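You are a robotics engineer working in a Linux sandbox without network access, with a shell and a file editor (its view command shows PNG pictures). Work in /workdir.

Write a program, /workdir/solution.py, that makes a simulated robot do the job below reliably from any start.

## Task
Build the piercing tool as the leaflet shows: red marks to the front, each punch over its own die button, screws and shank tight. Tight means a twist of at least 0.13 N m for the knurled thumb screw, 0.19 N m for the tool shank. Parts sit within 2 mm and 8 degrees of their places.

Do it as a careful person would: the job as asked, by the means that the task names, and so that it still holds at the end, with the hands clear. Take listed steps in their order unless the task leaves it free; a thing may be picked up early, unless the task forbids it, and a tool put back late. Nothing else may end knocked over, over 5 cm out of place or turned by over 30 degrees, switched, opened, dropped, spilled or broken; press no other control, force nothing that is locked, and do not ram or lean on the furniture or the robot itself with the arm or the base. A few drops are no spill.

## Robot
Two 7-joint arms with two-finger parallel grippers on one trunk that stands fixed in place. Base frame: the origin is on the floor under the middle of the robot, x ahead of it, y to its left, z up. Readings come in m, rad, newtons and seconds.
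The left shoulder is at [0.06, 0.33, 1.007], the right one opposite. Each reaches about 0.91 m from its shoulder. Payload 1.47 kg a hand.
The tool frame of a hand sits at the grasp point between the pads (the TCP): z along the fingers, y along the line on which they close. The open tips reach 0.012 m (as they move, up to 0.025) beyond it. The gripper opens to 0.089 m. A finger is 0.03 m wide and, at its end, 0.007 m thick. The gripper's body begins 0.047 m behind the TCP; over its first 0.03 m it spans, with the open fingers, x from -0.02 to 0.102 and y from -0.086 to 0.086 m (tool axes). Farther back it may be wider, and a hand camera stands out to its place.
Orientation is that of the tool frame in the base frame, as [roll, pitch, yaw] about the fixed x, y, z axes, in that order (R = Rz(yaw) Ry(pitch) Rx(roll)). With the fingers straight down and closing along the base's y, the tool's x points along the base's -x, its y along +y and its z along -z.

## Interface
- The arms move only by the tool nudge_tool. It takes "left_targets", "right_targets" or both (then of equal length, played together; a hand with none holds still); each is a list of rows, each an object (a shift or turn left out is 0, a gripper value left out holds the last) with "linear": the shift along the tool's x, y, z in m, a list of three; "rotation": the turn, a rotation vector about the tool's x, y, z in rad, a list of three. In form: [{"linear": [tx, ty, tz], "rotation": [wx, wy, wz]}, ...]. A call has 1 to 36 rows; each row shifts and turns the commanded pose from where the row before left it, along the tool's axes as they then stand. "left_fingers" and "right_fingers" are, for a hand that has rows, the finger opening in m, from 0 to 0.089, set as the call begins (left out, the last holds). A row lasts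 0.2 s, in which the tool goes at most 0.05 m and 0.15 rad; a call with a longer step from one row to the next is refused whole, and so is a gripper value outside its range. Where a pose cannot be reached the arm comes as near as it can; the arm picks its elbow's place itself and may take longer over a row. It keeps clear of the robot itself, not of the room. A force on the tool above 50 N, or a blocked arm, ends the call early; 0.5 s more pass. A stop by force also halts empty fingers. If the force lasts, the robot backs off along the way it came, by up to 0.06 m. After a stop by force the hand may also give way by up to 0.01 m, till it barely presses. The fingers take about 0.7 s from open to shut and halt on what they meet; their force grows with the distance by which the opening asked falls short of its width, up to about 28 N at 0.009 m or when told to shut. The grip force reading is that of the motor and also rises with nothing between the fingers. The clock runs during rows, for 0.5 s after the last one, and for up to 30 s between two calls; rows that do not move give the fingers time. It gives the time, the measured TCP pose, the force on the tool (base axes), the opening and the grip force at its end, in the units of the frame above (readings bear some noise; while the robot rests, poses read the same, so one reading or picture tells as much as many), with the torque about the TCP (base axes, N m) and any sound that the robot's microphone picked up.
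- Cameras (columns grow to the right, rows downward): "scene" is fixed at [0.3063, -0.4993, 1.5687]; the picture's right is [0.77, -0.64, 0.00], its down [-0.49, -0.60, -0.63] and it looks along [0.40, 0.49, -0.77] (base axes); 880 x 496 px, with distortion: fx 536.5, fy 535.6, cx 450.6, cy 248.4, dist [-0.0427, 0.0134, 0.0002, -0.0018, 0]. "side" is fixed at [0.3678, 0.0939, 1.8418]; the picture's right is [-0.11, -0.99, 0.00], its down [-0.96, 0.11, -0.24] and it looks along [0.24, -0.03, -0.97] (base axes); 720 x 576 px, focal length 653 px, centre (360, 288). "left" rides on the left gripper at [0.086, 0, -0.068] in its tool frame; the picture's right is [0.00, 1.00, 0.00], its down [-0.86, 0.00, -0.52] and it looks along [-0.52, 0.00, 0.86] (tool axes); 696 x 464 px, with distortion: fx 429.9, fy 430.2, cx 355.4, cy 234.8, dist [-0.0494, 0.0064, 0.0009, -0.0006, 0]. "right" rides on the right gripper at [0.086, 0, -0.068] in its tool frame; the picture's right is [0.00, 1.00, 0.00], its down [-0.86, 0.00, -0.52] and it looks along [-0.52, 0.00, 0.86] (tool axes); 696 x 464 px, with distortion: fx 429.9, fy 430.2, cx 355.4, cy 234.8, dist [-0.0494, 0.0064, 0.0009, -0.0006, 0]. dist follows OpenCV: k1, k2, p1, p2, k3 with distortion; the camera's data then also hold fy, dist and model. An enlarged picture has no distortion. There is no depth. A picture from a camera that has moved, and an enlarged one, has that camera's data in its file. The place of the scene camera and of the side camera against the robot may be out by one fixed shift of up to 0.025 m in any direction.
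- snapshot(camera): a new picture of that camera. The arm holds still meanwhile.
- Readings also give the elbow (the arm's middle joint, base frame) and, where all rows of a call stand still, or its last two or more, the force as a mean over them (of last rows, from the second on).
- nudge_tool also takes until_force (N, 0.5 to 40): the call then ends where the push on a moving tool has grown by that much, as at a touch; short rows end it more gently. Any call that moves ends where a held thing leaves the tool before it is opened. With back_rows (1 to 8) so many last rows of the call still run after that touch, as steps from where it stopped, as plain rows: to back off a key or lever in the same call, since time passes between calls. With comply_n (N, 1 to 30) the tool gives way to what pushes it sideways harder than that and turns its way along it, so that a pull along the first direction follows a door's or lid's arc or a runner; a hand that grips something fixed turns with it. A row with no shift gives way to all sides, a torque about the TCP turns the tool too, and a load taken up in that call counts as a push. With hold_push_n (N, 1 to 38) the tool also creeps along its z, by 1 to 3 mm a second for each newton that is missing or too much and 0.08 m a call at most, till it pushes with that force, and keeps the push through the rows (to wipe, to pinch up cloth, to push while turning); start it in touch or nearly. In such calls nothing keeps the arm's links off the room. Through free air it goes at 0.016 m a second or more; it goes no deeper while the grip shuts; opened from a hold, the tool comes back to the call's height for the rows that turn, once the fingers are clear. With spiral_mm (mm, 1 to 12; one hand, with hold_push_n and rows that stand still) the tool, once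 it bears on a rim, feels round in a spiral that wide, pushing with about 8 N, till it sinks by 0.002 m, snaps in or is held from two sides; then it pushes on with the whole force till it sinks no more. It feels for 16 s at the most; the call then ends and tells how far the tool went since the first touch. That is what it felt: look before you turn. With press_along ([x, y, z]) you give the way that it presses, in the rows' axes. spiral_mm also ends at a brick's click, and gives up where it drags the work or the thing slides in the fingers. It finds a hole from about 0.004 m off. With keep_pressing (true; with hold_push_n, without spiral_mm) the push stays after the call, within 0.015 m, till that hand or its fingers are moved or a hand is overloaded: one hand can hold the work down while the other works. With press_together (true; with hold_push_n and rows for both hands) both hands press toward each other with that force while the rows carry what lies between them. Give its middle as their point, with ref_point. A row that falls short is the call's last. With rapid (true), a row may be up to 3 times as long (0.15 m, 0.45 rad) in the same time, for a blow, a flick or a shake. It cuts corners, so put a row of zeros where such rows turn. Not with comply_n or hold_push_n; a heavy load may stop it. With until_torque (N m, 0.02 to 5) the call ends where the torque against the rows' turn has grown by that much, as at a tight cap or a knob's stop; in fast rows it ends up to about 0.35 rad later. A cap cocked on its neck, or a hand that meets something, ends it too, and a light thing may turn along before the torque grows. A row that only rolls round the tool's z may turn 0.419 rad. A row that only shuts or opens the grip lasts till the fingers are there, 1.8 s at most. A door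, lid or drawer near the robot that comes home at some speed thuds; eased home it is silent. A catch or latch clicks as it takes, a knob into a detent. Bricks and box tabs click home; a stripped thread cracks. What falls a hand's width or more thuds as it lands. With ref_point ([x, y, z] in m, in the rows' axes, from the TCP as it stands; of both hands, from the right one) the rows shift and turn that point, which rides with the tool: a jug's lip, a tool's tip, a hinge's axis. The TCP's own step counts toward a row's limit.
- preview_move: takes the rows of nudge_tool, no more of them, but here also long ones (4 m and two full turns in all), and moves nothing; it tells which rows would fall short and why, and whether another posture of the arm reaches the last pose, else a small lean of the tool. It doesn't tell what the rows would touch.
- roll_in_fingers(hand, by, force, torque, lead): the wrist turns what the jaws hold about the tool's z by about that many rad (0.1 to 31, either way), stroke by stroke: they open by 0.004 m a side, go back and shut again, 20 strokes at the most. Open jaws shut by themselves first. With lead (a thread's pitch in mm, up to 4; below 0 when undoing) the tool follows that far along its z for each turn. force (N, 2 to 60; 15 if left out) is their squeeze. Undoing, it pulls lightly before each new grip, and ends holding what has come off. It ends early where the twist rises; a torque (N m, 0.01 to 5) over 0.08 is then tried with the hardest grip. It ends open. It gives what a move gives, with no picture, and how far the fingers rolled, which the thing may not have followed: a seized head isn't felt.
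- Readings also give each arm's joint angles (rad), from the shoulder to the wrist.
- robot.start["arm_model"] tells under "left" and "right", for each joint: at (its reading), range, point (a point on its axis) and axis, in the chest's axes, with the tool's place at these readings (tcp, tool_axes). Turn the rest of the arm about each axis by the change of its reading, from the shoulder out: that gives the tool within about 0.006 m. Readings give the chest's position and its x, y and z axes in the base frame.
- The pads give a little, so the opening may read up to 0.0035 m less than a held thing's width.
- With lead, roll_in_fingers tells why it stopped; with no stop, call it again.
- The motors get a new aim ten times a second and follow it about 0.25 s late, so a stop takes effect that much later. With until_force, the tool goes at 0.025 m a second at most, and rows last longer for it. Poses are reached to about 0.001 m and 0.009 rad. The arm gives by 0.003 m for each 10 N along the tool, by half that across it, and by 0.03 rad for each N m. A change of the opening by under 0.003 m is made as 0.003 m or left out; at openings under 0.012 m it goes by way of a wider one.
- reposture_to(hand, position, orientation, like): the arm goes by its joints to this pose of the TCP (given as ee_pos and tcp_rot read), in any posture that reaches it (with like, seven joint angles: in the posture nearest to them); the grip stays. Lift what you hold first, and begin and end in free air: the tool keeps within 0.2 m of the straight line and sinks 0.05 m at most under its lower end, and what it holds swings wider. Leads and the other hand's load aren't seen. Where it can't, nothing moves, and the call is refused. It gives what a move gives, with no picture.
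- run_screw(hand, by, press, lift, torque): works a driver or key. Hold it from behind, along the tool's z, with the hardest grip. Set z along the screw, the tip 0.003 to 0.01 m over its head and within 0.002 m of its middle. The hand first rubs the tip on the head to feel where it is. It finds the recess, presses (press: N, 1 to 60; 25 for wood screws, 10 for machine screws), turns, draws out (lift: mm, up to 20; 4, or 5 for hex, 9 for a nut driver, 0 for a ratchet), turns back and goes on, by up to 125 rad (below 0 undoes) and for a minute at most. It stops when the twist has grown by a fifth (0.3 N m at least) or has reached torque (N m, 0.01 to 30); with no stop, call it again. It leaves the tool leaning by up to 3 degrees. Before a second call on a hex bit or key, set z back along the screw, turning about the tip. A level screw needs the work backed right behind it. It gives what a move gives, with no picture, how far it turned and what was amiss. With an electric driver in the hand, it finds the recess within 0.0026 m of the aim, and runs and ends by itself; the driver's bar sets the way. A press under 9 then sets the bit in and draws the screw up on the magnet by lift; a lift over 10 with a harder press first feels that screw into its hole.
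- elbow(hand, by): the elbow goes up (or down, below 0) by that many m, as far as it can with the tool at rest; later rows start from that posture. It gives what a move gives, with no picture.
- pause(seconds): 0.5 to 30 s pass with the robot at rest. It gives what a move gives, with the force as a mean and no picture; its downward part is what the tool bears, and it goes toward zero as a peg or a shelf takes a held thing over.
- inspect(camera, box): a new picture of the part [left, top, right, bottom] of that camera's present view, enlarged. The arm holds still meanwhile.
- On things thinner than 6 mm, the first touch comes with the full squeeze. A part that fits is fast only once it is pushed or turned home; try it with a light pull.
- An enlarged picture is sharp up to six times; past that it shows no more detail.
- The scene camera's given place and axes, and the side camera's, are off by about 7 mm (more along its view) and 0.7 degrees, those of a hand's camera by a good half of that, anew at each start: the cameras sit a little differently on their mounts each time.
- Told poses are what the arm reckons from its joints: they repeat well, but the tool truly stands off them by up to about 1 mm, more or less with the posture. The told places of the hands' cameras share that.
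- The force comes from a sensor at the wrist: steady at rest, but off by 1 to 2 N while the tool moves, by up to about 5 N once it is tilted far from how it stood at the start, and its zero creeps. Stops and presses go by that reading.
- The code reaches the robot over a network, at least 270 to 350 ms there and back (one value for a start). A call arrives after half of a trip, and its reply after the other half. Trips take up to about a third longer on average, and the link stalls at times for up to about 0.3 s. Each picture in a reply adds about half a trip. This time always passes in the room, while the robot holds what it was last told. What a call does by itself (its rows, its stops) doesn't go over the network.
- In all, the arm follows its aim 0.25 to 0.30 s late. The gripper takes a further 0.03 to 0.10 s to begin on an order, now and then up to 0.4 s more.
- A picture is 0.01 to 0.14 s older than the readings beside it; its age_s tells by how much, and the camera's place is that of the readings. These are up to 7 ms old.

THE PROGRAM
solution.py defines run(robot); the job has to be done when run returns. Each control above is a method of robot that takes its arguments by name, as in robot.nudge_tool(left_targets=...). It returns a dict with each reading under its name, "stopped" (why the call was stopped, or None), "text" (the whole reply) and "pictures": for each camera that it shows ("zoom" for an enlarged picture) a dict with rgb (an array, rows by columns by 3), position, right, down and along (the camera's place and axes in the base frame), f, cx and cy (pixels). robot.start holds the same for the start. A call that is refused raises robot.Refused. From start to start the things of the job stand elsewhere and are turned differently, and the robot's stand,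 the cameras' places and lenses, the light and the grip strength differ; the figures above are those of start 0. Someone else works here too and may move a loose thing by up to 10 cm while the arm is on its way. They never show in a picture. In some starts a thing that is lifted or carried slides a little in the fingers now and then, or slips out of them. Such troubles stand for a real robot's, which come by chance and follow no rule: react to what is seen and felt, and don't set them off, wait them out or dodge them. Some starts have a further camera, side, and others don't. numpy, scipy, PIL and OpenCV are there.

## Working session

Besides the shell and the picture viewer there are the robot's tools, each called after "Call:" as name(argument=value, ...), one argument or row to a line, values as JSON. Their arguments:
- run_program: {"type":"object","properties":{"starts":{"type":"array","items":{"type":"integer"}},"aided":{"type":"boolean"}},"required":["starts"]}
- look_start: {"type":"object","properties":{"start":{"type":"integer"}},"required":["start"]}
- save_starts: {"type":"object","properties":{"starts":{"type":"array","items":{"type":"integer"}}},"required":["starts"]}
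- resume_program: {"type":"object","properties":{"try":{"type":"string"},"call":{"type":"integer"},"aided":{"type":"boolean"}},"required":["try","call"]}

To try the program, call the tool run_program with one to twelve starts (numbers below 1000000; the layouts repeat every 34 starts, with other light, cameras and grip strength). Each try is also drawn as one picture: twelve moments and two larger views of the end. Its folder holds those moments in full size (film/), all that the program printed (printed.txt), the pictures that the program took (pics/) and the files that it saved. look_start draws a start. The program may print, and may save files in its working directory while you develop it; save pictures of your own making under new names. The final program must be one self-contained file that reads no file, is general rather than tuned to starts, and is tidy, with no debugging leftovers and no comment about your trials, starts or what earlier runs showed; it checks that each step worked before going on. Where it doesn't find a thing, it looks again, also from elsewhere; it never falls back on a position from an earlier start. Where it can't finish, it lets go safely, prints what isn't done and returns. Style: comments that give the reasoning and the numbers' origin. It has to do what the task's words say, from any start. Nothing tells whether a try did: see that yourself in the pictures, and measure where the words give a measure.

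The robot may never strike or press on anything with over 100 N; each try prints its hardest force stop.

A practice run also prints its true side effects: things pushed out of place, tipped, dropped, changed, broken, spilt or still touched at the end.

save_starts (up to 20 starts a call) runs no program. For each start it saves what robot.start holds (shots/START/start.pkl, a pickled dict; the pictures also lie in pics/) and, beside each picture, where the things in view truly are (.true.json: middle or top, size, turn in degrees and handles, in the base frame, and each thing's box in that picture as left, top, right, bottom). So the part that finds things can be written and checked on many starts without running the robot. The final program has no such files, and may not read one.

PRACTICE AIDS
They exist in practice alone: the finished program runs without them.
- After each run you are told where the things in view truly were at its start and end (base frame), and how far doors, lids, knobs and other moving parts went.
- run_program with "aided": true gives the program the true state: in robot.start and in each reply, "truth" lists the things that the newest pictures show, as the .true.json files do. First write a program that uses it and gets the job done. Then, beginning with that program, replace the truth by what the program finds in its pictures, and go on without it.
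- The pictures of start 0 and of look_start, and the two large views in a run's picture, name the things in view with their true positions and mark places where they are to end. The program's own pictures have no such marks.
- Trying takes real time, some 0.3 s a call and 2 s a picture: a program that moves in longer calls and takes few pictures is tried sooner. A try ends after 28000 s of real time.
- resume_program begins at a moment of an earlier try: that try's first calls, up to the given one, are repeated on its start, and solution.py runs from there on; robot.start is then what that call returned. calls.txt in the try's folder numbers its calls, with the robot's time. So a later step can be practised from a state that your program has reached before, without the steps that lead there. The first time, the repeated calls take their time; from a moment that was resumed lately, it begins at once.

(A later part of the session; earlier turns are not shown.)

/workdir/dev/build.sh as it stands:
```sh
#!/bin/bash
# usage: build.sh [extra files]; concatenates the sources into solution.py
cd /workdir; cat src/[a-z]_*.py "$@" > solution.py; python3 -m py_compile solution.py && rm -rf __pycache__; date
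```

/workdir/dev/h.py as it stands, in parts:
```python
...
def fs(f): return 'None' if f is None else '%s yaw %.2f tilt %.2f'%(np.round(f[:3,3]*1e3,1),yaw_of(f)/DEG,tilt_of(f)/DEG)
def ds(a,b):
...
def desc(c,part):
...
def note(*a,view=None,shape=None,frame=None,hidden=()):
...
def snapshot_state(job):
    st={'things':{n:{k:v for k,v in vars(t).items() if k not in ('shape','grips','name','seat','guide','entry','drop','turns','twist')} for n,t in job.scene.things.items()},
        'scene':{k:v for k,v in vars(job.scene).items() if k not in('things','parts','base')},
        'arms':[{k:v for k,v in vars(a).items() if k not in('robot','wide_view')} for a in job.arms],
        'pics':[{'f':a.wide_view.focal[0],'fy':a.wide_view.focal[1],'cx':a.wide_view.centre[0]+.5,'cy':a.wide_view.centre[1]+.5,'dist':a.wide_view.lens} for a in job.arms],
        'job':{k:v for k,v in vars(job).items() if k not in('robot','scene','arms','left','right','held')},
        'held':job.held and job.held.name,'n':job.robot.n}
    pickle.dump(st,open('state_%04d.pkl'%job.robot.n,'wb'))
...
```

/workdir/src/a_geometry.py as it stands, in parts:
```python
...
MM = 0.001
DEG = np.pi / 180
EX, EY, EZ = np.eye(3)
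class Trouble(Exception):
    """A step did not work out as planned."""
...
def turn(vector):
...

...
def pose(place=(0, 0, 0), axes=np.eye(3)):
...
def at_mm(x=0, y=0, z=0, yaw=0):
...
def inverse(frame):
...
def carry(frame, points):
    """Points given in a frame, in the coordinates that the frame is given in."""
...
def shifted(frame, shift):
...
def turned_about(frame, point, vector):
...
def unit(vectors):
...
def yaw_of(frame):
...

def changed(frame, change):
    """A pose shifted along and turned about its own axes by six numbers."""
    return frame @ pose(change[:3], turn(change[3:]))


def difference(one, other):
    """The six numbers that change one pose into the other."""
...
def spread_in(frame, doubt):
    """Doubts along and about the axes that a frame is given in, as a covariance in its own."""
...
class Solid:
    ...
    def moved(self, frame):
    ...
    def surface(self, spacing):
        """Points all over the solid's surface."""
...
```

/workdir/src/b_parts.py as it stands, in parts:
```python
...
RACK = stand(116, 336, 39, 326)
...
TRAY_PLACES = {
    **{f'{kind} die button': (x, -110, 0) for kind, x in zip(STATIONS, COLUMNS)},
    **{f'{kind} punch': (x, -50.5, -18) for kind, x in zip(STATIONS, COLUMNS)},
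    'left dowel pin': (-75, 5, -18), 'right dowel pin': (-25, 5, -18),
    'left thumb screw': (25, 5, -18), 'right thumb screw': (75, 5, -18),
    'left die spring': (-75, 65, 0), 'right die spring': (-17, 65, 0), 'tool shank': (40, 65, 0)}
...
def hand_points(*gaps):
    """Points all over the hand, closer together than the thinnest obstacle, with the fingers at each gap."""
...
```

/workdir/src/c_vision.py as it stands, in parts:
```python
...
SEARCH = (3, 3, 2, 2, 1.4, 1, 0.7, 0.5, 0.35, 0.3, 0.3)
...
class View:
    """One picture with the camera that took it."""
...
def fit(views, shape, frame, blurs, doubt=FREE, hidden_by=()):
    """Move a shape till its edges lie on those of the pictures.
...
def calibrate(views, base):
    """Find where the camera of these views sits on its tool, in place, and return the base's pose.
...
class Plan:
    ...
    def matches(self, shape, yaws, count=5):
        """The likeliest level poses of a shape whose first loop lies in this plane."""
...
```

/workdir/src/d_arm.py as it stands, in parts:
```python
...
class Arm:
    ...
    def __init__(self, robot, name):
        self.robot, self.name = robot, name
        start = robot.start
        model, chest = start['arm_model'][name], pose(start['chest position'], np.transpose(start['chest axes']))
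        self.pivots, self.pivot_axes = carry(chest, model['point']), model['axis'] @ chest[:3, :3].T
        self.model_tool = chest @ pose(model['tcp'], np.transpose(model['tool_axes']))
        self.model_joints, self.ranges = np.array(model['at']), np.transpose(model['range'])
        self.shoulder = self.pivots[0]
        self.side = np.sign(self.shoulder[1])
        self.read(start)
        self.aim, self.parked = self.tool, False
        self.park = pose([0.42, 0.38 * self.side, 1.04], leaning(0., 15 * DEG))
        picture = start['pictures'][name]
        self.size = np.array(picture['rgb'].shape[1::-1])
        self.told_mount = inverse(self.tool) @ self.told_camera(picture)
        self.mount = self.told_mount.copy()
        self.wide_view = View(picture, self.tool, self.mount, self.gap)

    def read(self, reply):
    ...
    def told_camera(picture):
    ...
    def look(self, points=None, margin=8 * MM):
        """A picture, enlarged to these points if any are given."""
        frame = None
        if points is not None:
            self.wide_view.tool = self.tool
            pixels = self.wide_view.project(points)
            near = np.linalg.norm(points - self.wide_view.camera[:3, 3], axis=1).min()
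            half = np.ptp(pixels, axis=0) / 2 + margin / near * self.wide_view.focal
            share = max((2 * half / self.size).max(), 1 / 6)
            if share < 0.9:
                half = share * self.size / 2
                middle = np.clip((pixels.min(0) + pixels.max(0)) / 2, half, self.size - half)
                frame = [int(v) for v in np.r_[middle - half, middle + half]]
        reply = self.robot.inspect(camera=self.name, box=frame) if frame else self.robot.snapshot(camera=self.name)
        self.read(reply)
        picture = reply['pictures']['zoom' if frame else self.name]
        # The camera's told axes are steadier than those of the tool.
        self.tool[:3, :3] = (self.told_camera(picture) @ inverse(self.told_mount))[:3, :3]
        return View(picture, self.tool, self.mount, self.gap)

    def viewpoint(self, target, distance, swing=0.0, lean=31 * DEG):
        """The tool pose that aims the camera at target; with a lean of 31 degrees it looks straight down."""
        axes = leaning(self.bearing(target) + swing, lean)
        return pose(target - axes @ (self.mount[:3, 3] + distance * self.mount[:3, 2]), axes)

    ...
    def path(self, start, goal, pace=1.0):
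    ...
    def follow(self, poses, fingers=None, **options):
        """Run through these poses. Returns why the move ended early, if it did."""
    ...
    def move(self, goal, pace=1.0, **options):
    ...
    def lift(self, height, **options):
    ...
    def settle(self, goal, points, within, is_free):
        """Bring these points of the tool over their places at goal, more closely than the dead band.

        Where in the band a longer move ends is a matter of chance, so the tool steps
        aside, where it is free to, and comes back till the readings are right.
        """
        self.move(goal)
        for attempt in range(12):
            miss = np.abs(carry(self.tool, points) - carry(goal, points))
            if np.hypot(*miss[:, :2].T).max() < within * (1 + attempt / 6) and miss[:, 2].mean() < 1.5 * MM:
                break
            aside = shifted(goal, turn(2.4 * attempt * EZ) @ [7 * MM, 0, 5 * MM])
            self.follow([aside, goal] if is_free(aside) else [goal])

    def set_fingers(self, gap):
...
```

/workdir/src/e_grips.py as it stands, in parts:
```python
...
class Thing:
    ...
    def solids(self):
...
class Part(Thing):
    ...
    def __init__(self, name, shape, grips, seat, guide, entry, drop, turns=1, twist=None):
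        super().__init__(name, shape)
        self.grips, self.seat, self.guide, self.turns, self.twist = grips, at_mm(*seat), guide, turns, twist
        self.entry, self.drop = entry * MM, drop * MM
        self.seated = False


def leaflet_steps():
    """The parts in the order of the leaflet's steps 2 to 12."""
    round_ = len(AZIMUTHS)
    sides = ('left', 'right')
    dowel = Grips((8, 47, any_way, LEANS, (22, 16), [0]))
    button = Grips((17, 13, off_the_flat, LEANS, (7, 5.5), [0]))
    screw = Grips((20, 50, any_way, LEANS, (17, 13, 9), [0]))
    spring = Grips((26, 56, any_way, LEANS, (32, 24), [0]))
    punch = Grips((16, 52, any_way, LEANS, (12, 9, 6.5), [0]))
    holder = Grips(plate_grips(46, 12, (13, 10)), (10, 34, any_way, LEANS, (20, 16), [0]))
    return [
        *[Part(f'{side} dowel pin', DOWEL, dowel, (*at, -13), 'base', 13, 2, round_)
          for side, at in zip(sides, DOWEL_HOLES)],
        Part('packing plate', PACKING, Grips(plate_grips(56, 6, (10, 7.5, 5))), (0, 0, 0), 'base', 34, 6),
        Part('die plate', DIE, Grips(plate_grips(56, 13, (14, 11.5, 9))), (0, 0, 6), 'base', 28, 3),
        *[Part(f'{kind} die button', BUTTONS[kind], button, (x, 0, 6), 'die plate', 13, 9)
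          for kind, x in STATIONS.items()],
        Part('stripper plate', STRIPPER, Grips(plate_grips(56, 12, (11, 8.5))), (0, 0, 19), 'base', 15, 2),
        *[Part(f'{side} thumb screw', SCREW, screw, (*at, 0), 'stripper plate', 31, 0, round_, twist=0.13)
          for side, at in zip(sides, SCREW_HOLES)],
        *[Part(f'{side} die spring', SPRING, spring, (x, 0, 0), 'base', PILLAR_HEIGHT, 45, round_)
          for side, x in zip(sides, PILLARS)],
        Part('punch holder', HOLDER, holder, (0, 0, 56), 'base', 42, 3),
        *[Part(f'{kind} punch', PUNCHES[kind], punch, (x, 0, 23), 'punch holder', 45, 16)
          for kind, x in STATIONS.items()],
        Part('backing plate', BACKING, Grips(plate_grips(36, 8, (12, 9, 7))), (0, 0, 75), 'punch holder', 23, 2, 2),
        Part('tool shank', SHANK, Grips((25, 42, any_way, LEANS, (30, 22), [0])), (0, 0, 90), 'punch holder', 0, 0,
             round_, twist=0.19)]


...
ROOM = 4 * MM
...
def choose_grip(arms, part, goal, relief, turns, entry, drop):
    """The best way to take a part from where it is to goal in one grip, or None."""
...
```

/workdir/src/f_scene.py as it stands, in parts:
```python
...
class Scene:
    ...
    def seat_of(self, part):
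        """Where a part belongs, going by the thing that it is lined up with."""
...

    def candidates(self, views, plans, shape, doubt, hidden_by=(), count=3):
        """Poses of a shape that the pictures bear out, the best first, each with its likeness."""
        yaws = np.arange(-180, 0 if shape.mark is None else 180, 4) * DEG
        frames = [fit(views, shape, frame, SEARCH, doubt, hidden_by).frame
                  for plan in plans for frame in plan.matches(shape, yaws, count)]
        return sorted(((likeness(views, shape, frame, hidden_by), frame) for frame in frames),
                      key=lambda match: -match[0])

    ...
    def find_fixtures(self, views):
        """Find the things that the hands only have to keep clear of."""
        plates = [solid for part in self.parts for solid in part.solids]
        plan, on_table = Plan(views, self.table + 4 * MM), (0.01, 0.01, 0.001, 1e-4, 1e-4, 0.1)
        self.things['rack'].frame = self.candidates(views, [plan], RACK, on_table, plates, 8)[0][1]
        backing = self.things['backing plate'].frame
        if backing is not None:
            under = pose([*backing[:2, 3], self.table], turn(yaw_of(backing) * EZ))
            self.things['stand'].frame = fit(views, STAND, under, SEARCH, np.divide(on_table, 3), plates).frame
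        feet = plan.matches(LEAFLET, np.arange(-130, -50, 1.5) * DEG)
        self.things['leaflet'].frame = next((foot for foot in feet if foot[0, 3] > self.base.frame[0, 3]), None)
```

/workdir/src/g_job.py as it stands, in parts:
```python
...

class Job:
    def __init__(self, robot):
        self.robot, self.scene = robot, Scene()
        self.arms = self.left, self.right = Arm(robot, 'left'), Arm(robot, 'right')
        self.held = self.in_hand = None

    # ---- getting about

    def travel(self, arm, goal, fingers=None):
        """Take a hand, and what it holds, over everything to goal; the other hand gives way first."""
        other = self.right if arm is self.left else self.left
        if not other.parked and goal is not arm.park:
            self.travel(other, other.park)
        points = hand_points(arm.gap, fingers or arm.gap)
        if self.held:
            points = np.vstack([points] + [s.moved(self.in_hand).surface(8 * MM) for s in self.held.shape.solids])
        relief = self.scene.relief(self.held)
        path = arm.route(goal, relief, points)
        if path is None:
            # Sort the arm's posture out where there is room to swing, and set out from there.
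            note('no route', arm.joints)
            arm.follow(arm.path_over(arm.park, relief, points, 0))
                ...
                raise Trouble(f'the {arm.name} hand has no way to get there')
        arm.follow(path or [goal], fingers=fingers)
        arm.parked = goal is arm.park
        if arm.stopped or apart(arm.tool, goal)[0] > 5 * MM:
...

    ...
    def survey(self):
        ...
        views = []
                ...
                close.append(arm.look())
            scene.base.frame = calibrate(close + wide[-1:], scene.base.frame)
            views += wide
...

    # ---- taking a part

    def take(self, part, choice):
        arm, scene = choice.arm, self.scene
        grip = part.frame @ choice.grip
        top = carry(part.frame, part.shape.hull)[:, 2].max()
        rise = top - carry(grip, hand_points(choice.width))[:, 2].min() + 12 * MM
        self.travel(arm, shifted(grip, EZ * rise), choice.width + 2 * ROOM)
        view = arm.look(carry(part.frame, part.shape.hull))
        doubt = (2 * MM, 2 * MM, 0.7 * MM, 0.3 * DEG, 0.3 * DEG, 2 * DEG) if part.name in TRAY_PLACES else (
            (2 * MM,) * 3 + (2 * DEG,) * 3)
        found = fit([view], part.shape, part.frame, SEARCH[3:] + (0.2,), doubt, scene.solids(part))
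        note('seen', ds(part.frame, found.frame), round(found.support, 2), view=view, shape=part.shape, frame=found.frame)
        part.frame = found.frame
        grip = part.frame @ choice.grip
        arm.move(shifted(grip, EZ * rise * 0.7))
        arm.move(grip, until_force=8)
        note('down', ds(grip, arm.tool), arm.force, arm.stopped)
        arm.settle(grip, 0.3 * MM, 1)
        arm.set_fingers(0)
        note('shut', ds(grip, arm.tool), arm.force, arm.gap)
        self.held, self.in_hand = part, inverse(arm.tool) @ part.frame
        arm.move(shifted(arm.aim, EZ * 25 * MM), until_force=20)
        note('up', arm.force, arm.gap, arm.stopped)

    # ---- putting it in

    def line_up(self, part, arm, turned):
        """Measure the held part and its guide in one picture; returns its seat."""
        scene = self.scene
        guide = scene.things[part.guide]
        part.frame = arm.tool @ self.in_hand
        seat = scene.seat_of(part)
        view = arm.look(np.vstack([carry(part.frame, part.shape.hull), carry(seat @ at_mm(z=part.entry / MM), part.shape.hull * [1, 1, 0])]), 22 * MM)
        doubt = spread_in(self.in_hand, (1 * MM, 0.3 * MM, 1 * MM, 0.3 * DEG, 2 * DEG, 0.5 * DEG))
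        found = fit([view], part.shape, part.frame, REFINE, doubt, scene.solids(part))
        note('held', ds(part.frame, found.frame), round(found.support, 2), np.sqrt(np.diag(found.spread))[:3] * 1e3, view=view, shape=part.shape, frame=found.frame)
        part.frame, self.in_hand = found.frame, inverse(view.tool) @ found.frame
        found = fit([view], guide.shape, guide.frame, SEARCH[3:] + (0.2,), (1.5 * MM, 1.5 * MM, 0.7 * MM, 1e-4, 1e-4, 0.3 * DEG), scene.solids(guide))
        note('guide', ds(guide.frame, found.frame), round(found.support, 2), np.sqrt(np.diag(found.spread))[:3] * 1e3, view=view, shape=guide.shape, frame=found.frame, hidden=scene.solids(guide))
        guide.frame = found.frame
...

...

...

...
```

View /workdir/v/t.png

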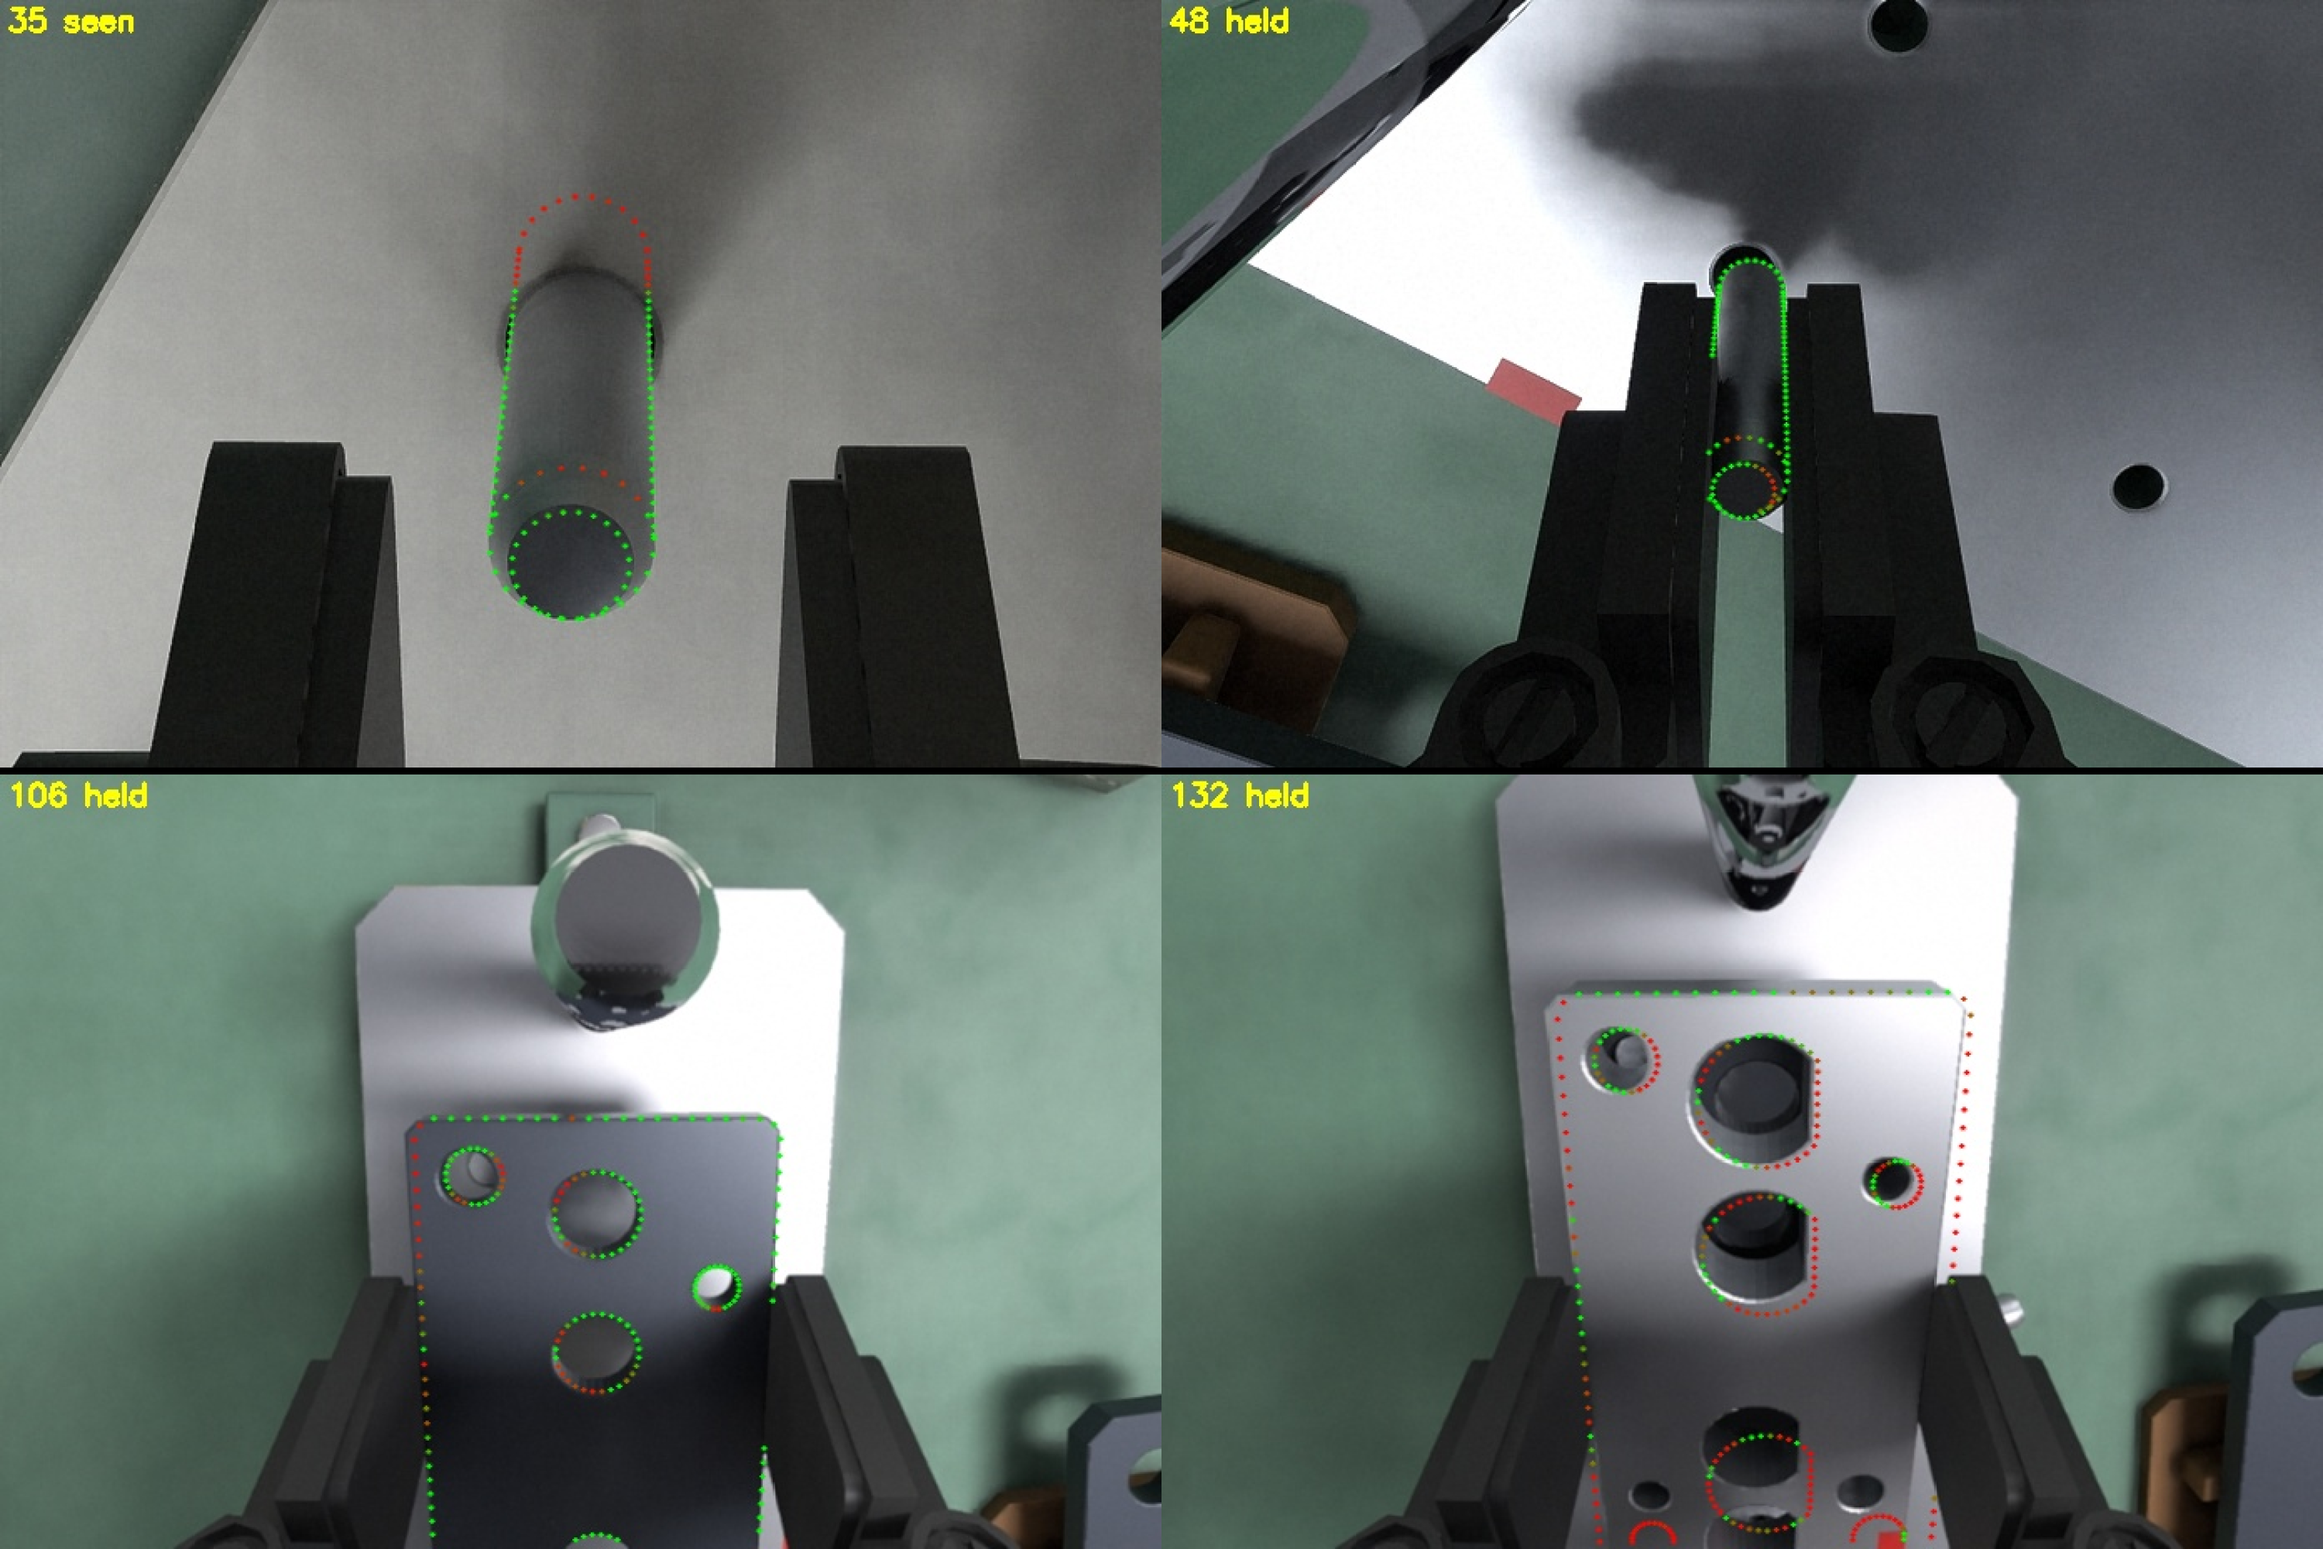

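```bash
cd /workdir; python3 - <<'E'
s=open('src/g_job.py').read()
s=s[:s.index("    # ---- taking a part")]+'''    # ---- taking a part

    def rise_over(self, part, tool, gap):
        """How far a hand must rise from that pose to be well clear of the part."""
        top = carry(part.frame, part.shape.hull)[:, 2].max()
        return max(top - carry(tool, hand_points(gap))[:, 2].min(), 0) + 12 * MM

    def take(self, part, choice):
        arm, scene = choice.arm, self.scene
        grip = part.frame @ choice.grip
        rise = self.rise_over(part, grip, choice.width)
        self.travel(arm, shifted(grip, EZ * rise), choice.width + 2 * ROOM)
        view = arm.look(carry(part.frame, part.shape.hull))
        doubt = (2 * MM, 2 * MM, 0.7 * MM, 0.3 * DEG, 0.3 * DEG, 2 * DEG) if part.name in TRAY_PLACES else (
            (2 * MM,) * 3 + (2 * DEG,) * 3)
        found = fit([view], part.shape, part.frame, SEARCH[3:] + (0.2,), doubt, scene.solids(part))
        note('seen', ds(part.frame, found.frame), round(found.support, 2), view=view, shape=part.shape, frame=found.frame, hidden=scene.solids(part))
        part.frame = found.frame
        grip = part.frame @ choice.grip
        arm.move(shifted(grip, EZ * rise * 0.7))
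        arm.move(grip, until_force=8)
        note('down', ds(grip, arm.tool), arm.force, arm.stopped)
        before = arm.tool
        arm.set_fingers(0)
        note('shut', ds(grip, arm.tool), arm.force, arm.gap)
        self.held, self.in_hand = part, centred(inverse(before) @ part.frame)
        arm.lift(25 * MM, until_force=20)
        note('up', arm.force, arm.gap, arm.stopped)

    # ---- putting it in

    def line_up(self, part, arm, turned):
        """Measure the held part and its guide in one picture; returns its seat."""
        scene = self.scene
        guide = scene.things[part.guide]
        part.frame = arm.tool @ self.in_hand
        seat = scene.seat_of(part)
        view = arm.look(np.vstack([carry(part.frame, part.shape.hull), carry(seat @ at_mm(z=part.entry / MM), part.shape.hull * [1, 1, 0])]), 22 * MM)
        part.frame = arm.tool @ self.in_hand
        doubt = spread_in(self.in_hand, (1 * MM, 0.5 * MM, 1 * MM, 0.3 * DEG, 2 * DEG, 0.5 * DEG))
        found = fit([view], part.shape, part.frame, SEARCH[4:] + (0.2,), doubt, scene.solids(part))
        note('held', ds(part.frame, found.frame), round(found.support, 2), np.sqrt(np.diag(found.spread))[:3] * 1e3, view=view, shape=part.shape, frame=found.frame, hidden=scene.solids(part))
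        part.frame, self.in_hand = found.frame, inverse(view.tool) @ found.frame
        found = fit([view], guide.shape, guide.frame, SEARCH[3:] + (0.2,), (1.5 * MM, 1.5 * MM, 0.7 * MM, 1e-4, 1e-4, 0.3 * DEG), scene.solids(guide))
        note('guide', ds(guide.frame, found.frame), round(found.support, 2), np.sqrt(np.diag(found.spread))[:3] * 1e3, view=view, shape=guide.shape, frame=found.frame, hidden=scene.solids(guide))
        guide.frame = found.frame
        return scene.seat_of(part) @ turned

    def hand_and_load(self, *gaps):
        points = hand_points(*gaps)
        if self.held:
            points = np.vstack([points] + [s.moved(self.in_hand).surface(8 * MM) for s in self.held.shape.solids])
        return points

    def put(self, part, choice):
        arm, scene = choice.arm, self.scene
        turned = inverse(scene.seat_of(part)) @ choice.goal
        seat, relief = choice.goal, scene.relief(part)

        def tool(height):
            return shifted(seat, EZ * height) @ inverse(self.in_hand)

        def height():
            return (arm.tool @ self.in_hand)[2, 3] - seat[2, 3]
        self.travel(arm, tool(part.entry + 6 * MM))
        for attempt in range(3):
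            for look in range(3):
                seat = self.line_up(part, arm, turned)
                ends = carry(self.in_hand, part.leading)
                miss = np.hypot(*(carry(arm.tool, ends) - carry(seat, part.leading))[:, :2].T).max()
                note('miss %.2f' % (miss * 1e3), ds(seat, arm.tool @ self.in_hand))
                if look and miss < 0.4 * MM:
                    break
                arm.settle(tool(part.entry + 3 * MM), ends, 0.25 * MM,
                           lambda aside: relief.rise(aside, self.hand_and_load(arm.gap), 2) < 0)
                note('settled', ds(seat, arm.tool @ self.in_hand), arm.force)
            end = choice.drop if choice.drop > 1 * MM else -3 * MM
            heights = [height()]
            while heights[-1] > end:
                slow = heights[-1] > part.entry - 4 * MM or heights[-1] < end + 7 * MM
                heights.append(max(end, heights[-1] - (1 if slow else 3) * MM))
            arm.follow([shifted(arm.aim, EZ * (h - heights[0])) for h in heights[1:]], until_force=6)
            note('  down to', ds(seat, arm.tool @ self.in_hand), arm.force, arm.torque, arm.stopped and arm.stopped[:20])
            if height() < choice.drop + (5.5 if part.twist else 2) * MM + 9 * MM * (part.name == 'tool shank'):
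                break
            arm.move(shifted(arm.aim, EZ * (part.entry + 3 * MM - height())))
        else:
            raise Trouble('blocked')
        if part.twist:
            return
        self.let_go(part, choice)

    def let_go(self, part, choice):
        arm, scene = choice.arm, self.scene
        arm.set_fingers(max(choice.width + 5 * MM, 13 * MM))
        self.held, part.frame, part.seated = None, scene.seat_of(part), True
        arm.lift(self.rise_over(part, arm.tool, choice.width), until_force=8)
        view = arm.look(carry(part.frame, part.shape.hull), 15 * MM)
        found = fit([view], part.shape, part.frame, SEARCH[3:] + (0.2,), (0.5 * MM, 0.5 * MM, 3 * MM, 0.3 * DEG, 0.3 * DEG, 1 * DEG), scene.solids(part))
        note('placed', ds(part.frame, found.frame), round(found.support, 2), view=view, shape=part.shape, frame=found.frame, hidden=scene.solids(part))

    def fit_part(self, part):
        scene = self.scene
        choice = choose_grip(self.arms, part, scene.seat_of(part), scene.relief(part), part.turns, part.entry, part.drop)
        note(part.name, desc(choice, part))
        self.take(part, choice)
        self.put(part, choice)
        return choice
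'''
s=s.replace('''        points = hand_points(arm.gap, fingers or arm.gap)
        if self.held:
            points = np.vstack([points] + [s.moved(self.in_hand).surface(8 * MM) for s in self.held.shape.solids])
''','''        points = self.hand_and_load(arm.gap, fingers or arm.gap)
''')
s=s.replace('''class Job:''','''def centred(in_hand):
    """A part's pose in the hand once the pads have closed: between them, and upright to their line."""
    up = in_hand[:3, 2]
    return shifted(turned_about(in_hand, in_hand[:3, 3], np.cross(up, unit(up * [1, 0, 1]))), -EY * in_hand[1, 3])


class Job:''')
open('src/g_job.py','w').write(s)
s=open('src/e_grips.py').read()
s=s.replace('''        self.seated = False
''','''        self.seated = False
        # The points that must be over their places when it goes in: its axis, or a plate's ends.
        length = np.ptp(shape.hull[:, 0])
        self.leading = np.outer([-0.4, 0.4], EX) * length * (length > 0.1)
''')
open('src/e_grips.py','w').write(s)
s=open('src/f_scene.py').read()
s=s.replace('''        self.things['rack'].frame = self.candidates(views, [plan], RACK, on_table, plates, 8)[0][1]
''','''        # Plates may hide most of the rack; the packing plate waits on its front end.
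        packing = self.things['packing plate'].frame
        guesses = [] if packing is None else [on_floor(packing, self.table) @ at_mm(y=128)]
        self.things['rack'].frame = self.candidates(views, [plan], RACK, on_table, plates, 8, guesses)[0][1]
''')
s=s.replace("under = pose([*backing[:2, 3], self.table], turn(yaw_of(backing) * EZ))","under = on_floor(backing, self.table)")
s=s.replace('''hidden_by=(), count=3):''','''hidden_by=(), count=3, guesses=()):''')
s=s.replace('''        frames = [fit(views, shape, frame, SEARCH, doubt, hidden_by).frame
                  for plan in plans for frame in plan.matches(shape, yaws, count)]
''','''        guesses = [*guesses] + [frame for plan in plans for frame in plan.matches(shape, yaws, count)]
        frames = [fit(views, shape, frame, SEARCH, doubt, hidden_by).frame for frame in guesses]
''')
open('src/f_scene.py','w').write(s)
s=open('src/a_geometry.py').read()
s=s.replace('''def changed(frame''','''def on_floor(frame, height):
    """The level pose under a frame, at that height."""
    return pose([*frame[:2, 3], height], turn(yaw_of(frame) * EZ))


def changed(frame''')
open('src/a_geometry.py','w').write(s)
s=open('dev/h.py').read()
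s=s.replace("'drop','turns','twist')","'drop','turns','twist','leading')")
open('dev/h.py','w').write(s)
E
cat > dev/e5.py <<'E'
@guarded
def run(job):
    if job.scene.base.frame is None:
        job.survey()
        for th in job.scene.things.values():
            if th.name not in TRAY_PLACES: note(th.name,fs(th.frame))
        for a in job.arms: note(a.name,ds(a.told_mount,a.mount))
    for part in job.scene.parts[:10]:
        if part.seated: continue
        snapshot_state(job); job.fit_part(part)
    snapshot_state(job)
E
dev/build.sh dev/h.py dev/e5.py
```

```text
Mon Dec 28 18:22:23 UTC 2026
```

Call:
run_program(
  starts=[2],
  aided=true,
)

```text
start 2: the program ran to its end; ended at 11 s after 4 calls; force stops 0; side effects: none; picture: runs/016_start2/film.png
truly, at the start (base frame, m): packing plate middle [0.606, 0.336, 0.761], turned -74.0 degrees; die plate middle [0.688, 0.36, 0.764], turned -74.0 degrees; stripper plate middle [0.771, 0.385, 0.764], turned -74.0 degrees; punch holder middle [0.861, 0.447, 0.775], turned 118.0 degrees; backing plate middle [0.568, 0.138, 0.762], turned -83.0 degrees; round die button middle [0.614, -0.127, 0.77], turned -102.0 degrees; round punch middle [0.671, -0.139, 0.772], turned -102.0 degrees; square die button middle [0.603, -0.176, 0.77], turned -102.0 degrees; square punch middle [0.661, -0.188, 0.772], turned -102.0 degrees; oblong die button middle [0.593, -0.225, 0.77], turned -102.0 degrees; oblong punch middle [0.651, -0.237, 0.772], turned -102.0 degrees; triangular die button middle [0.583, -0.274, 0.77], turned -102.0 degrees; triangular punch middle [0.641, -0.286, 0.772], turned -102.0 degrees; dowel pin middle [0.725, -0.15, 0.769], turned -102.0 degrees; die spring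 middle [0.784, -0.163, 0.792], turned -102.0 degrees; dowel pin middle [0.715, -0.199, 0.769], turned -102.0 degrees
truly, at the end (base frame, m): packing plate middle [0.606, 0.336, 0.761], turned -74.0 degrees; die plate middle [0.688, 0.36, 0.764], turned -74.0 degrees; stripper plate middle [0.771, 0.385, 0.764], turned -74.0 degrees; punch holder middle [0.861, 0.447, 0.775], turned 118.0 degrees; backing plate middle [0.568, 0.138, 0.762], turned -83.0 degrees; round die button middle [0.614, -0.127, 0.77], turned -102.0 degrees; round punch middle [0.671, -0.139, 0.772], turned -102.0 degrees; square die button middle [0.603, -0.176, 0.77], turned -102.0 degrees; square punch middle [0.661, -0.188, 0.772], turned -102.0 degrees; oblong die button middle [0.593, -0.225, 0.77], turned -102.0 degrees; oblong punch middle [0.651, -0.237, 0.772], turned -102.0 degrees; triangular die button middle [0.583, -0.274, 0.77], turned -102.0 degrees; triangular punch middle [0.641, -0.286, 0.772], turned -102.0 degrees; dowel pin middle [0.725, -0.15, 0.769], turned -102.0 degrees; die spring middle [0.784, -0.163, 0.792], turned -102.0 degrees; dowel pin middle [0.715, -0.199, 0.769], turned -102.0 degrees
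r(arm, spots)
  File "solution.py", line 1208, in look_over
    views.append(arm.look())
                 ~~~~~~~~^^
  File "solution.py", line 1400, in look
    v=_look(self,*a,**k)
  File "solution.py", line 728, in look
    self.read(reply)
    ~~~~~~~~~^^^^^^^
  File "solution.py", line 702, in read
    self.tool = pose(value('ee_pos'), Rotation.from_euler('xyz', value('tcp_rot')).as_matrix())
                     ~~~~~^^^^^^^^^^
  File "solution.py", line 701, in value
    return np.array(reply[f'{self.name}_{key}'])
                    ~~~~~^^^^^^^^^^^^^^^^^^^^^^
KeyError: 'left_ee_pos'
```

```bash
cd /workdir; cat runs/016_start2/log.txt
```

```text
4 Traceback (most recent call last):
  File "solution.py", line 1408, in run
    try: body(job)
         ~~~~^^^^^
  File "solution.py", line 1415, in run
    job.survey()
    ~~~~~~~~~~^^
  File "solution.py", line 1219, in survey
    wide = self.look_over(arm, spots)
  File "solution.py", line 1208, in look_over
    views.append(arm.look())
                 ~~~~~~~~^^
  File "solution.py", line 1400, in look
    v=_look(self,*a,**k)
  File "solution.py", line 728, in look
    self.read(reply)
    ~~~~~~~~~^^^^^^^
  File "solution.py", line 702, in read
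    self.tool = pose(value('ee_pos'), Rotation.from_euler('xyz', value('tcp_rot')).as_matrix())
                     ~~~~~^^^^^^^^^^
  File "solution.py", line 701, in value
    return np.array(reply[f'{self.name}_{key}'])
                    ~~~~~^^^^^^^^^^^^^^^^^^^^^^
KeyError: 'left_ee_pos'
```

```bash
cd /workdir; python3 - <<'E'
s=open('src/d_arm.py').read()
s=s.replace('''        self.read(reply)
        picture = reply''','''        picture = reply''')
s=s.replace('''        self.tool[:3, :3] = (self.told_camera(picture) @ inverse(self.told_mount))[:3, :3]
''','''        self.tool = pose(self.tool[:3, 3], (self.told_camera(picture) @ inverse(self.told_mount))[:3, :3])
''')
s=s.replace('''        self.move(goal)
        for attempt in range(12):''','''        self.follow(self.path(self.aim, goal) + [goal])
        for attempt in range(12):''')
s=s.replace("self.follow([aside, goal] if is_free(aside) else [goal])","self.follow([aside if is_free(aside) else goal, goal, goal])")
open('src/d_arm.py','w').write(s)
s=open('src/g_job.py').read()
s=s.replace("        arm.follow(path or [goal], fingers=fingers)\n","        # A last row that stands still lets the arm come to rest before it is read.\n        arm.follow(path + [goal], fingers=fingers)\n")
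open('src/g_job.py','w').write(s)
E
dev/build.sh dev/h.py dev/e5.py
```

```text
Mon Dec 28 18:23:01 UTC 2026
```

Call:
run_program(
  starts=[2],
  aided=true,
)

```text
start 2: the program ran to its end; ended at 149 s after 77 calls; force stops 0; side effects: die dowel is still touched; picture: runs/017_start2/film.png
truly, at the start (base frame, m): packing plate middle [0.606, 0.336, 0.761], turned -74.0 degrees; die plate middle [0.688, 0.36, 0.764], turned -74.0 degrees; stripper plate middle [0.771, 0.385, 0.764], turned -74.0 degrees; punch holder middle [0.861, 0.447, 0.775], turned 118.0 degrees; backing plate middle [0.568, 0.138, 0.762], turned -83.0 degrees; round die button middle [0.614, -0.127, 0.77], turned -102.0 degrees; round punch middle [0.671, -0.139, 0.772], turned -102.0 degrees; square die button middle [0.603, -0.176, 0.77], turned -102.0 degrees; square punch middle [0.661, -0.188, 0.772], turned -102.0 degrees; oblong die button middle [0.593, -0.225, 0.77], turned -102.0 degrees; oblong punch middle [0.651, -0.237, 0.772], turned -102.0 degrees; triangular die button middle [0.583, -0.274, 0.77], turned -102.0 degrees; triangular punch middle [0.641, -0.286, 0.772], turned -102.0 degrees; dowel pin middle [0.725, -0.15, 0.769], turned -102.0 degrees; die spring middle [0.784, -0.163, 0.792], turned -102.0 degrees; dowel pin middle [0.715, -0.199, 0.769], turned -102.0 degrees
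truly, at the end (base frame, m): packing plate middle [0.606, 0.336, 0.761], turned -74.0 degrees; die plate middle [0.688, 0.36, 0.764], turned -74.0 degrees; stripper plate middle [0.771, 0.385, 0.764], turned -74.0 degrees; punch holder middle [0.861, 0.447, 0.775], turned 118.0 degrees; backing plate middle [0.568, 0.138, 0.762], turned -83.0 degrees; round die button middle [0.614, -0.127, 0.77], turned -102.0 degrees; round punch middle [0.671, -0.139, 0.772], turned -102.0 degrees; square die button middle [0.603, -0.176, 0.77], turned -102.0 degrees; square punch middle [0.661, -0.188, 0.772], turned -102.0 degrees; oblong die button middle [0.593, -0.225, 0.77], turned -102.0 degrees; oblong punch middle [0.651, -0.237, 0.772], turned -102.0 degrees; triangular die button middle [0.583, -0.274, 0.77], turned -102.0 degrees; triangular punch middle [0.641, -0.286, 0.772], turned -102.0 degrees; dowel pin middle [0.692, 0.06, 0.787], turned -93.0 degrees; die spring middle [0.784, -0.163, 0.792], turned -102.0 degrees; dowel pin middle [0.715, -0.199, 0.769], turned -102.0 degrees
Traceback (most recent call last):
  File "solution.py", line 1408, in run
    try: body(job)
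         ~~~~^^^^^
  File "solution.py", line 1421, in run
    snapshot_state(job); job.fit_part(part)
                         ~~~~~~~~~~~~^^^^^^
  File "solution.py", line 1340, in fit_part
    self.put(part, choice)
    ~~~~~~~~^^^^^^^^^^^^^^
  File "solution.py", line 1321, in put
    raise Trouble('blocked')
<run_path>.Trouble: blocked
```

```bash
cd /workdir; cat runs/017_start2/log.txt
```

```text
33 base [710.7  30.1 760.7] yaw -90.01 tilt 0.00
33 tray [ 705.  -222.8  762.7] yaw -101.70 tilt 0.00
33 rack [733.9 371.4 738. ] yaw -73.67 tilt 0.00
33 stand [569.7 137.5 738.7] yaw -82.91 tilt 0.00
33 leaflet [902.5  28.5 742.7] yaw -94.00 tilt 0.00
33 packing plate [606.2 334.9 755.7] yaw -73.54 tilt 1.64
33 die plate [688.9 359.5 755.3] yaw -73.40 tilt 1.06
33 stripper plate [771.7 384.1 755.9] yaw -73.54 tilt 1.19
33 punch holder [861.8 445.9 757.7] yaw 118.74 tilt 3.32
33 backing plate [569.5 137.3 757. ] yaw -83.38 tilt 2.40
33 left [-0.75 -1.21  4.14] [0.19 0.25 0.13]
33 right [ 0.92 -0.13 -1.43] [-0.33 -0.2  -0.28]
33 left dowel pin 0.1 right az  -60 lean  15 at [ 0.  0. 29.] w 8 drop 0.0 spare 104 50 twist -4 2 turn -0
35 seen [-0.88 -1.22  0.15] [ 0.02 -0.02  0.05] 0.69
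37 down [-0.73 -0.1   0.44] [ 0.13 -0.   -0.04] [ 0.1  0.2 -0.2] None
38 shut [-0.3   0.63 -0.07] [ 0.06 -0.   -0.04] [ 0.8 -0.5  0. ] 0.0082
39 up [ 0.3 -0.1 -0.4] 0.0082 None
41 held [-0.39  0.58  0.26] [0.6  0.26 0.04] 0.62 [0.21 0.34 0.75]
41 guide [ 0.1  -0.33 -0.28] [0.   0.   0.02] 0.88 [0.14 0.12 0.31]
41 miss 1.94 [-0.63  1.84 19.49] [ 0.68 -0.13 -0.27]
44 settled [ 0.05  0.06 15.39] [-0.28 -0.02 -0.08] [ 0.2 -0.1 -0.3]
45 held [-0.08  0.08  0.22] [ 0.15 -0.02  0.05] 0.65 [0.21 0.33 0.74]
45 guide [ 0.03  0.   -0.13] [ 0.   -0.   -0.03] 0.89 [0.14 0.13 0.31]
45 miss 0.10 [-0.03  0.1  15.74] [-0.16 -0.05 -0.12]
46   down to [-0.45  0.72  2.14] [-0.13 -0.04  0.  ] [0.7 0.1 0.7] [-0.01  0.1   0.01] stopped in row 15 (r
48 held [-0.07  0.12  0.12] [ 0.15 -0.01  0.04] 0.66 [0.2  0.32 0.74]
48 guide [-0.1  -0.32 -0.44] [ 0.    0.   -0.01] 0.85 [0.15 0.13 0.32]
48 miss 0.38 [-0.19  0.33 15.69] [-0.01 -0.06 -0.08]
54 settled [-0.12 -0.14 16.  ] [ 0.02 -0.04  0.05] [ 0.2 -0.1 -0.3]
55 held [ 0.11 -0.16  0.01] [-0.13 -0.15  0.03] 0.65 [0.2  0.31 0.74]
55 guide [0.25 0.29 0.07] [ 0.   -0.   -0.01] 0.91 [0.14 0.13 0.31]
55 miss 0.67 [-0.24 -0.63 15.94] [-0.15 -0.21 -0.01]
57 settled [-0.15 -0.   15.89] [0.1  0.25 0.05] [ 0.5 -0.1 -0.5]
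58 held [ 0.   -0.02  0.02] [ 0.01 -0.04  0.02] 0.64 [0.2  0.31 0.75]
58 guide [-0.2  -0.12 -0.06] [ 0.   -0.   -0.01] 0.88 [0.14 0.13 0.31]
58 miss 0.11 [ 0.08  0.08 15.96] [ 0.1   0.2  -0.01]
59   down to [-0.39  0.88  2.68] [0.21 0.26 0.08] [ 0.  -0.1  0.6] [0.03 0.   0.02] stopped in row 15 (r
61 held [-0.02  0.08  0.05] [0.09 0.02 0.01] 0.63 [0.2  0.31 0.74]
61 guide [ 0.67 -0.54  0.46] [-0.   -0.   -0.01] 0.88 [0.14 0.13 0.31]
61 miss 1.30 [-0.83  1.   15.86] [0.19 0.23 0.02]
68 settled [ 0.17  0.1  16.23] [ 0.19 -0.1   0.03] [ 0.7 -0.3 -0.3]
69 held [ 0.06 -0.1  -0.04] [-0.05 -0.08  0.02] 0.65 [0.2  0.31 0.75]
69 guide [-0.43  0.87 -0.25] [ 0.   -0.    0.02] 0.89 [0.14 0.13 0.31]
69 miss 1.19 [ 0.75 -0.93 16.43] [ 0.06 -0.29 -0.05]
74 settled [ 0.1  -0.15 15.93] [ 0.04 -0.24  0.03] [ 0.5 -0.1  0. ]
75 held [ 0.02 -0.01 -0.03] [-0.01 -0.06  0.02] 0.64 [0.19 0.31 0.75]
75 guide [-0.14 -0.35  0.03] [ 0.   -0.   -0.03] 0.89 [0.14 0.13 0.3 ]
75 miss 0.33 [ 0.32  0.08 15.85] [-0.09 -0.35 -0.  ]
76   down to [-0.64  0.88  2.37] [ 0.03 -0.3   0.07] [0.7 0.  0.5] [0.02 0.07 0.02] stopped in row 15 (r
77 Traceback (most recent call last):
  File "solution.py", line 1408, in run
    try: body(job)
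         ~~~~^^^^^
  File "solution.py", line 1421, in run
    snapshot_state(job); job.fit_part(part)
                         ~~~~~~~~~~~~^^^^^^
  File "solution.py", line 1340, in fit_part
    self.put(part, choice)
    ~~~~~~~~^^^^^^^^^^^^^^
  File "solution.py", line 1321, in put
    raise Trouble('blocked')
<run_path>.Trouble: blocked
```

```bash
cd /workdir; python3 - <<'E'
s=open('src/d_arm.py').read()
old=s[s.index("        # The camera's told axes are steadier"):s.index("    def viewpoint")]
s=s.replace(old,'''        # The camera's told place is steadier than the reading of the tool, and newer.
        tool = self.told_camera(picture) @ inverse(self.told_mount)
        self.lacks.append(difference(tool, self.tool))
        self.tool = tool
        return View(picture, tool, self.mount, self.gap)

    def trim(self, views):
        """Make the tool poses that come with pictures agree with the readings, in these views too."""
        lack = np.median(self.lacks, axis=0)
        self.told_mount = inverse(changed(pose(), lack)) @ self.told_mount
        for view in views:
            view.tool = changed(view.tool, lack)

''')
s=s.replace("        self.mount = self.told_mount.copy()\n","        self.mount, self.lacks = self.told_mount.copy(), []\n")
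open('src/d_arm.py','w').write(s)
s=open('src/g_job.py').read()
s=s.replace("            scene.base.frame = calibrate(","            arm.trim(wide + close)\n            scene.base.frame = calibrate(")
s=s.replace("        self.held, self.in_hand = part, centred(inverse(before) @ part.frame)\n","        self.held, self.in_hand = part, centred(inverse(before) @ part.frame)\n        self.as_taken = self.in_hand\n")
s=s.replace('''        part.frame = arm.tool @ self.in_hand
        doubt =''','''        part.frame = arm.tool @ self.as_taken
        doubt =''')
s=s.replace('''        guide.frame = found.frame
        return scene.seat_of(part) @ turned''','''        seat = found.frame @ inverse(guide.frame) @ scene.seat_of(part) @ turned
        return seat''')
s=s.replace('''            arm.follow([shifted(arm.aim, EZ * (h - heights[0])) for h in heights[1:]], until_force=6)
''','''            arm.follow([shifted(arm.aim, EZ * (h - heights[0])) for h in heights[1:] + [end]], until_force=6)
''')
s=s.replace('''            if height() < choice.drop + (5.5 if part.twist else 2) * MM + 9 * MM * (part.name == 'tool shank'):''','''            if height() < max(end + 1.3 * MM, (7 if part.twist else 3.5) * MM):''')
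s=s.replace('''            arm.move(shifted(arm.aim, EZ * (part.entry + 3 * MM - height())))''','''            arm.lift(part.entry + 3 * MM - height())''')
s=s.replace('''        view = arm.look(carry(part.frame, part.shape.hull), 15 * MM)
        found = fit([view], part.shape, part.frame, SEARCH[3:] + (0.2,), (0.5 * MM, 0.5 * MM, 3 * MM, 0.3 * DEG, 0.3 * DEG, 1 * DEG), scene.solids(part))
''','''        view = arm.look(carry(part.frame, part.shape.hull), 15 * MM)
        found = fit([view], part.shape, part.frame, SEARCH[3:] + (0.2,), (0.7 * MM, 0.7 * MM, 3 * MM, 0.3 * DEG, 0.3 * DEG, 1 * DEG), scene.solids(part))
''')
open('src/g_job.py','w').write(s)
s=open('src/e_grips.py').read()
s=s.replace("(*at, -13), 'base', 13, 2","(*at, -12), 'base', 12, 2").replace("(0, 0, 0), 'base', 34, 6","(0, 0, 0), 'base', 35, 6").replace("(0, 0, 6), 'base', 28, 3","(0, 0, 6), 'base', 29, 3").replace("(0, 0, 19), 'base', 15, 2","(0, 0, 19), 'base', 16, 2")
open('src/e_grips.py','w').write(s)
E
dev/build.sh dev/h.py dev/e5.py
```

```text
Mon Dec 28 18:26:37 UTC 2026
```

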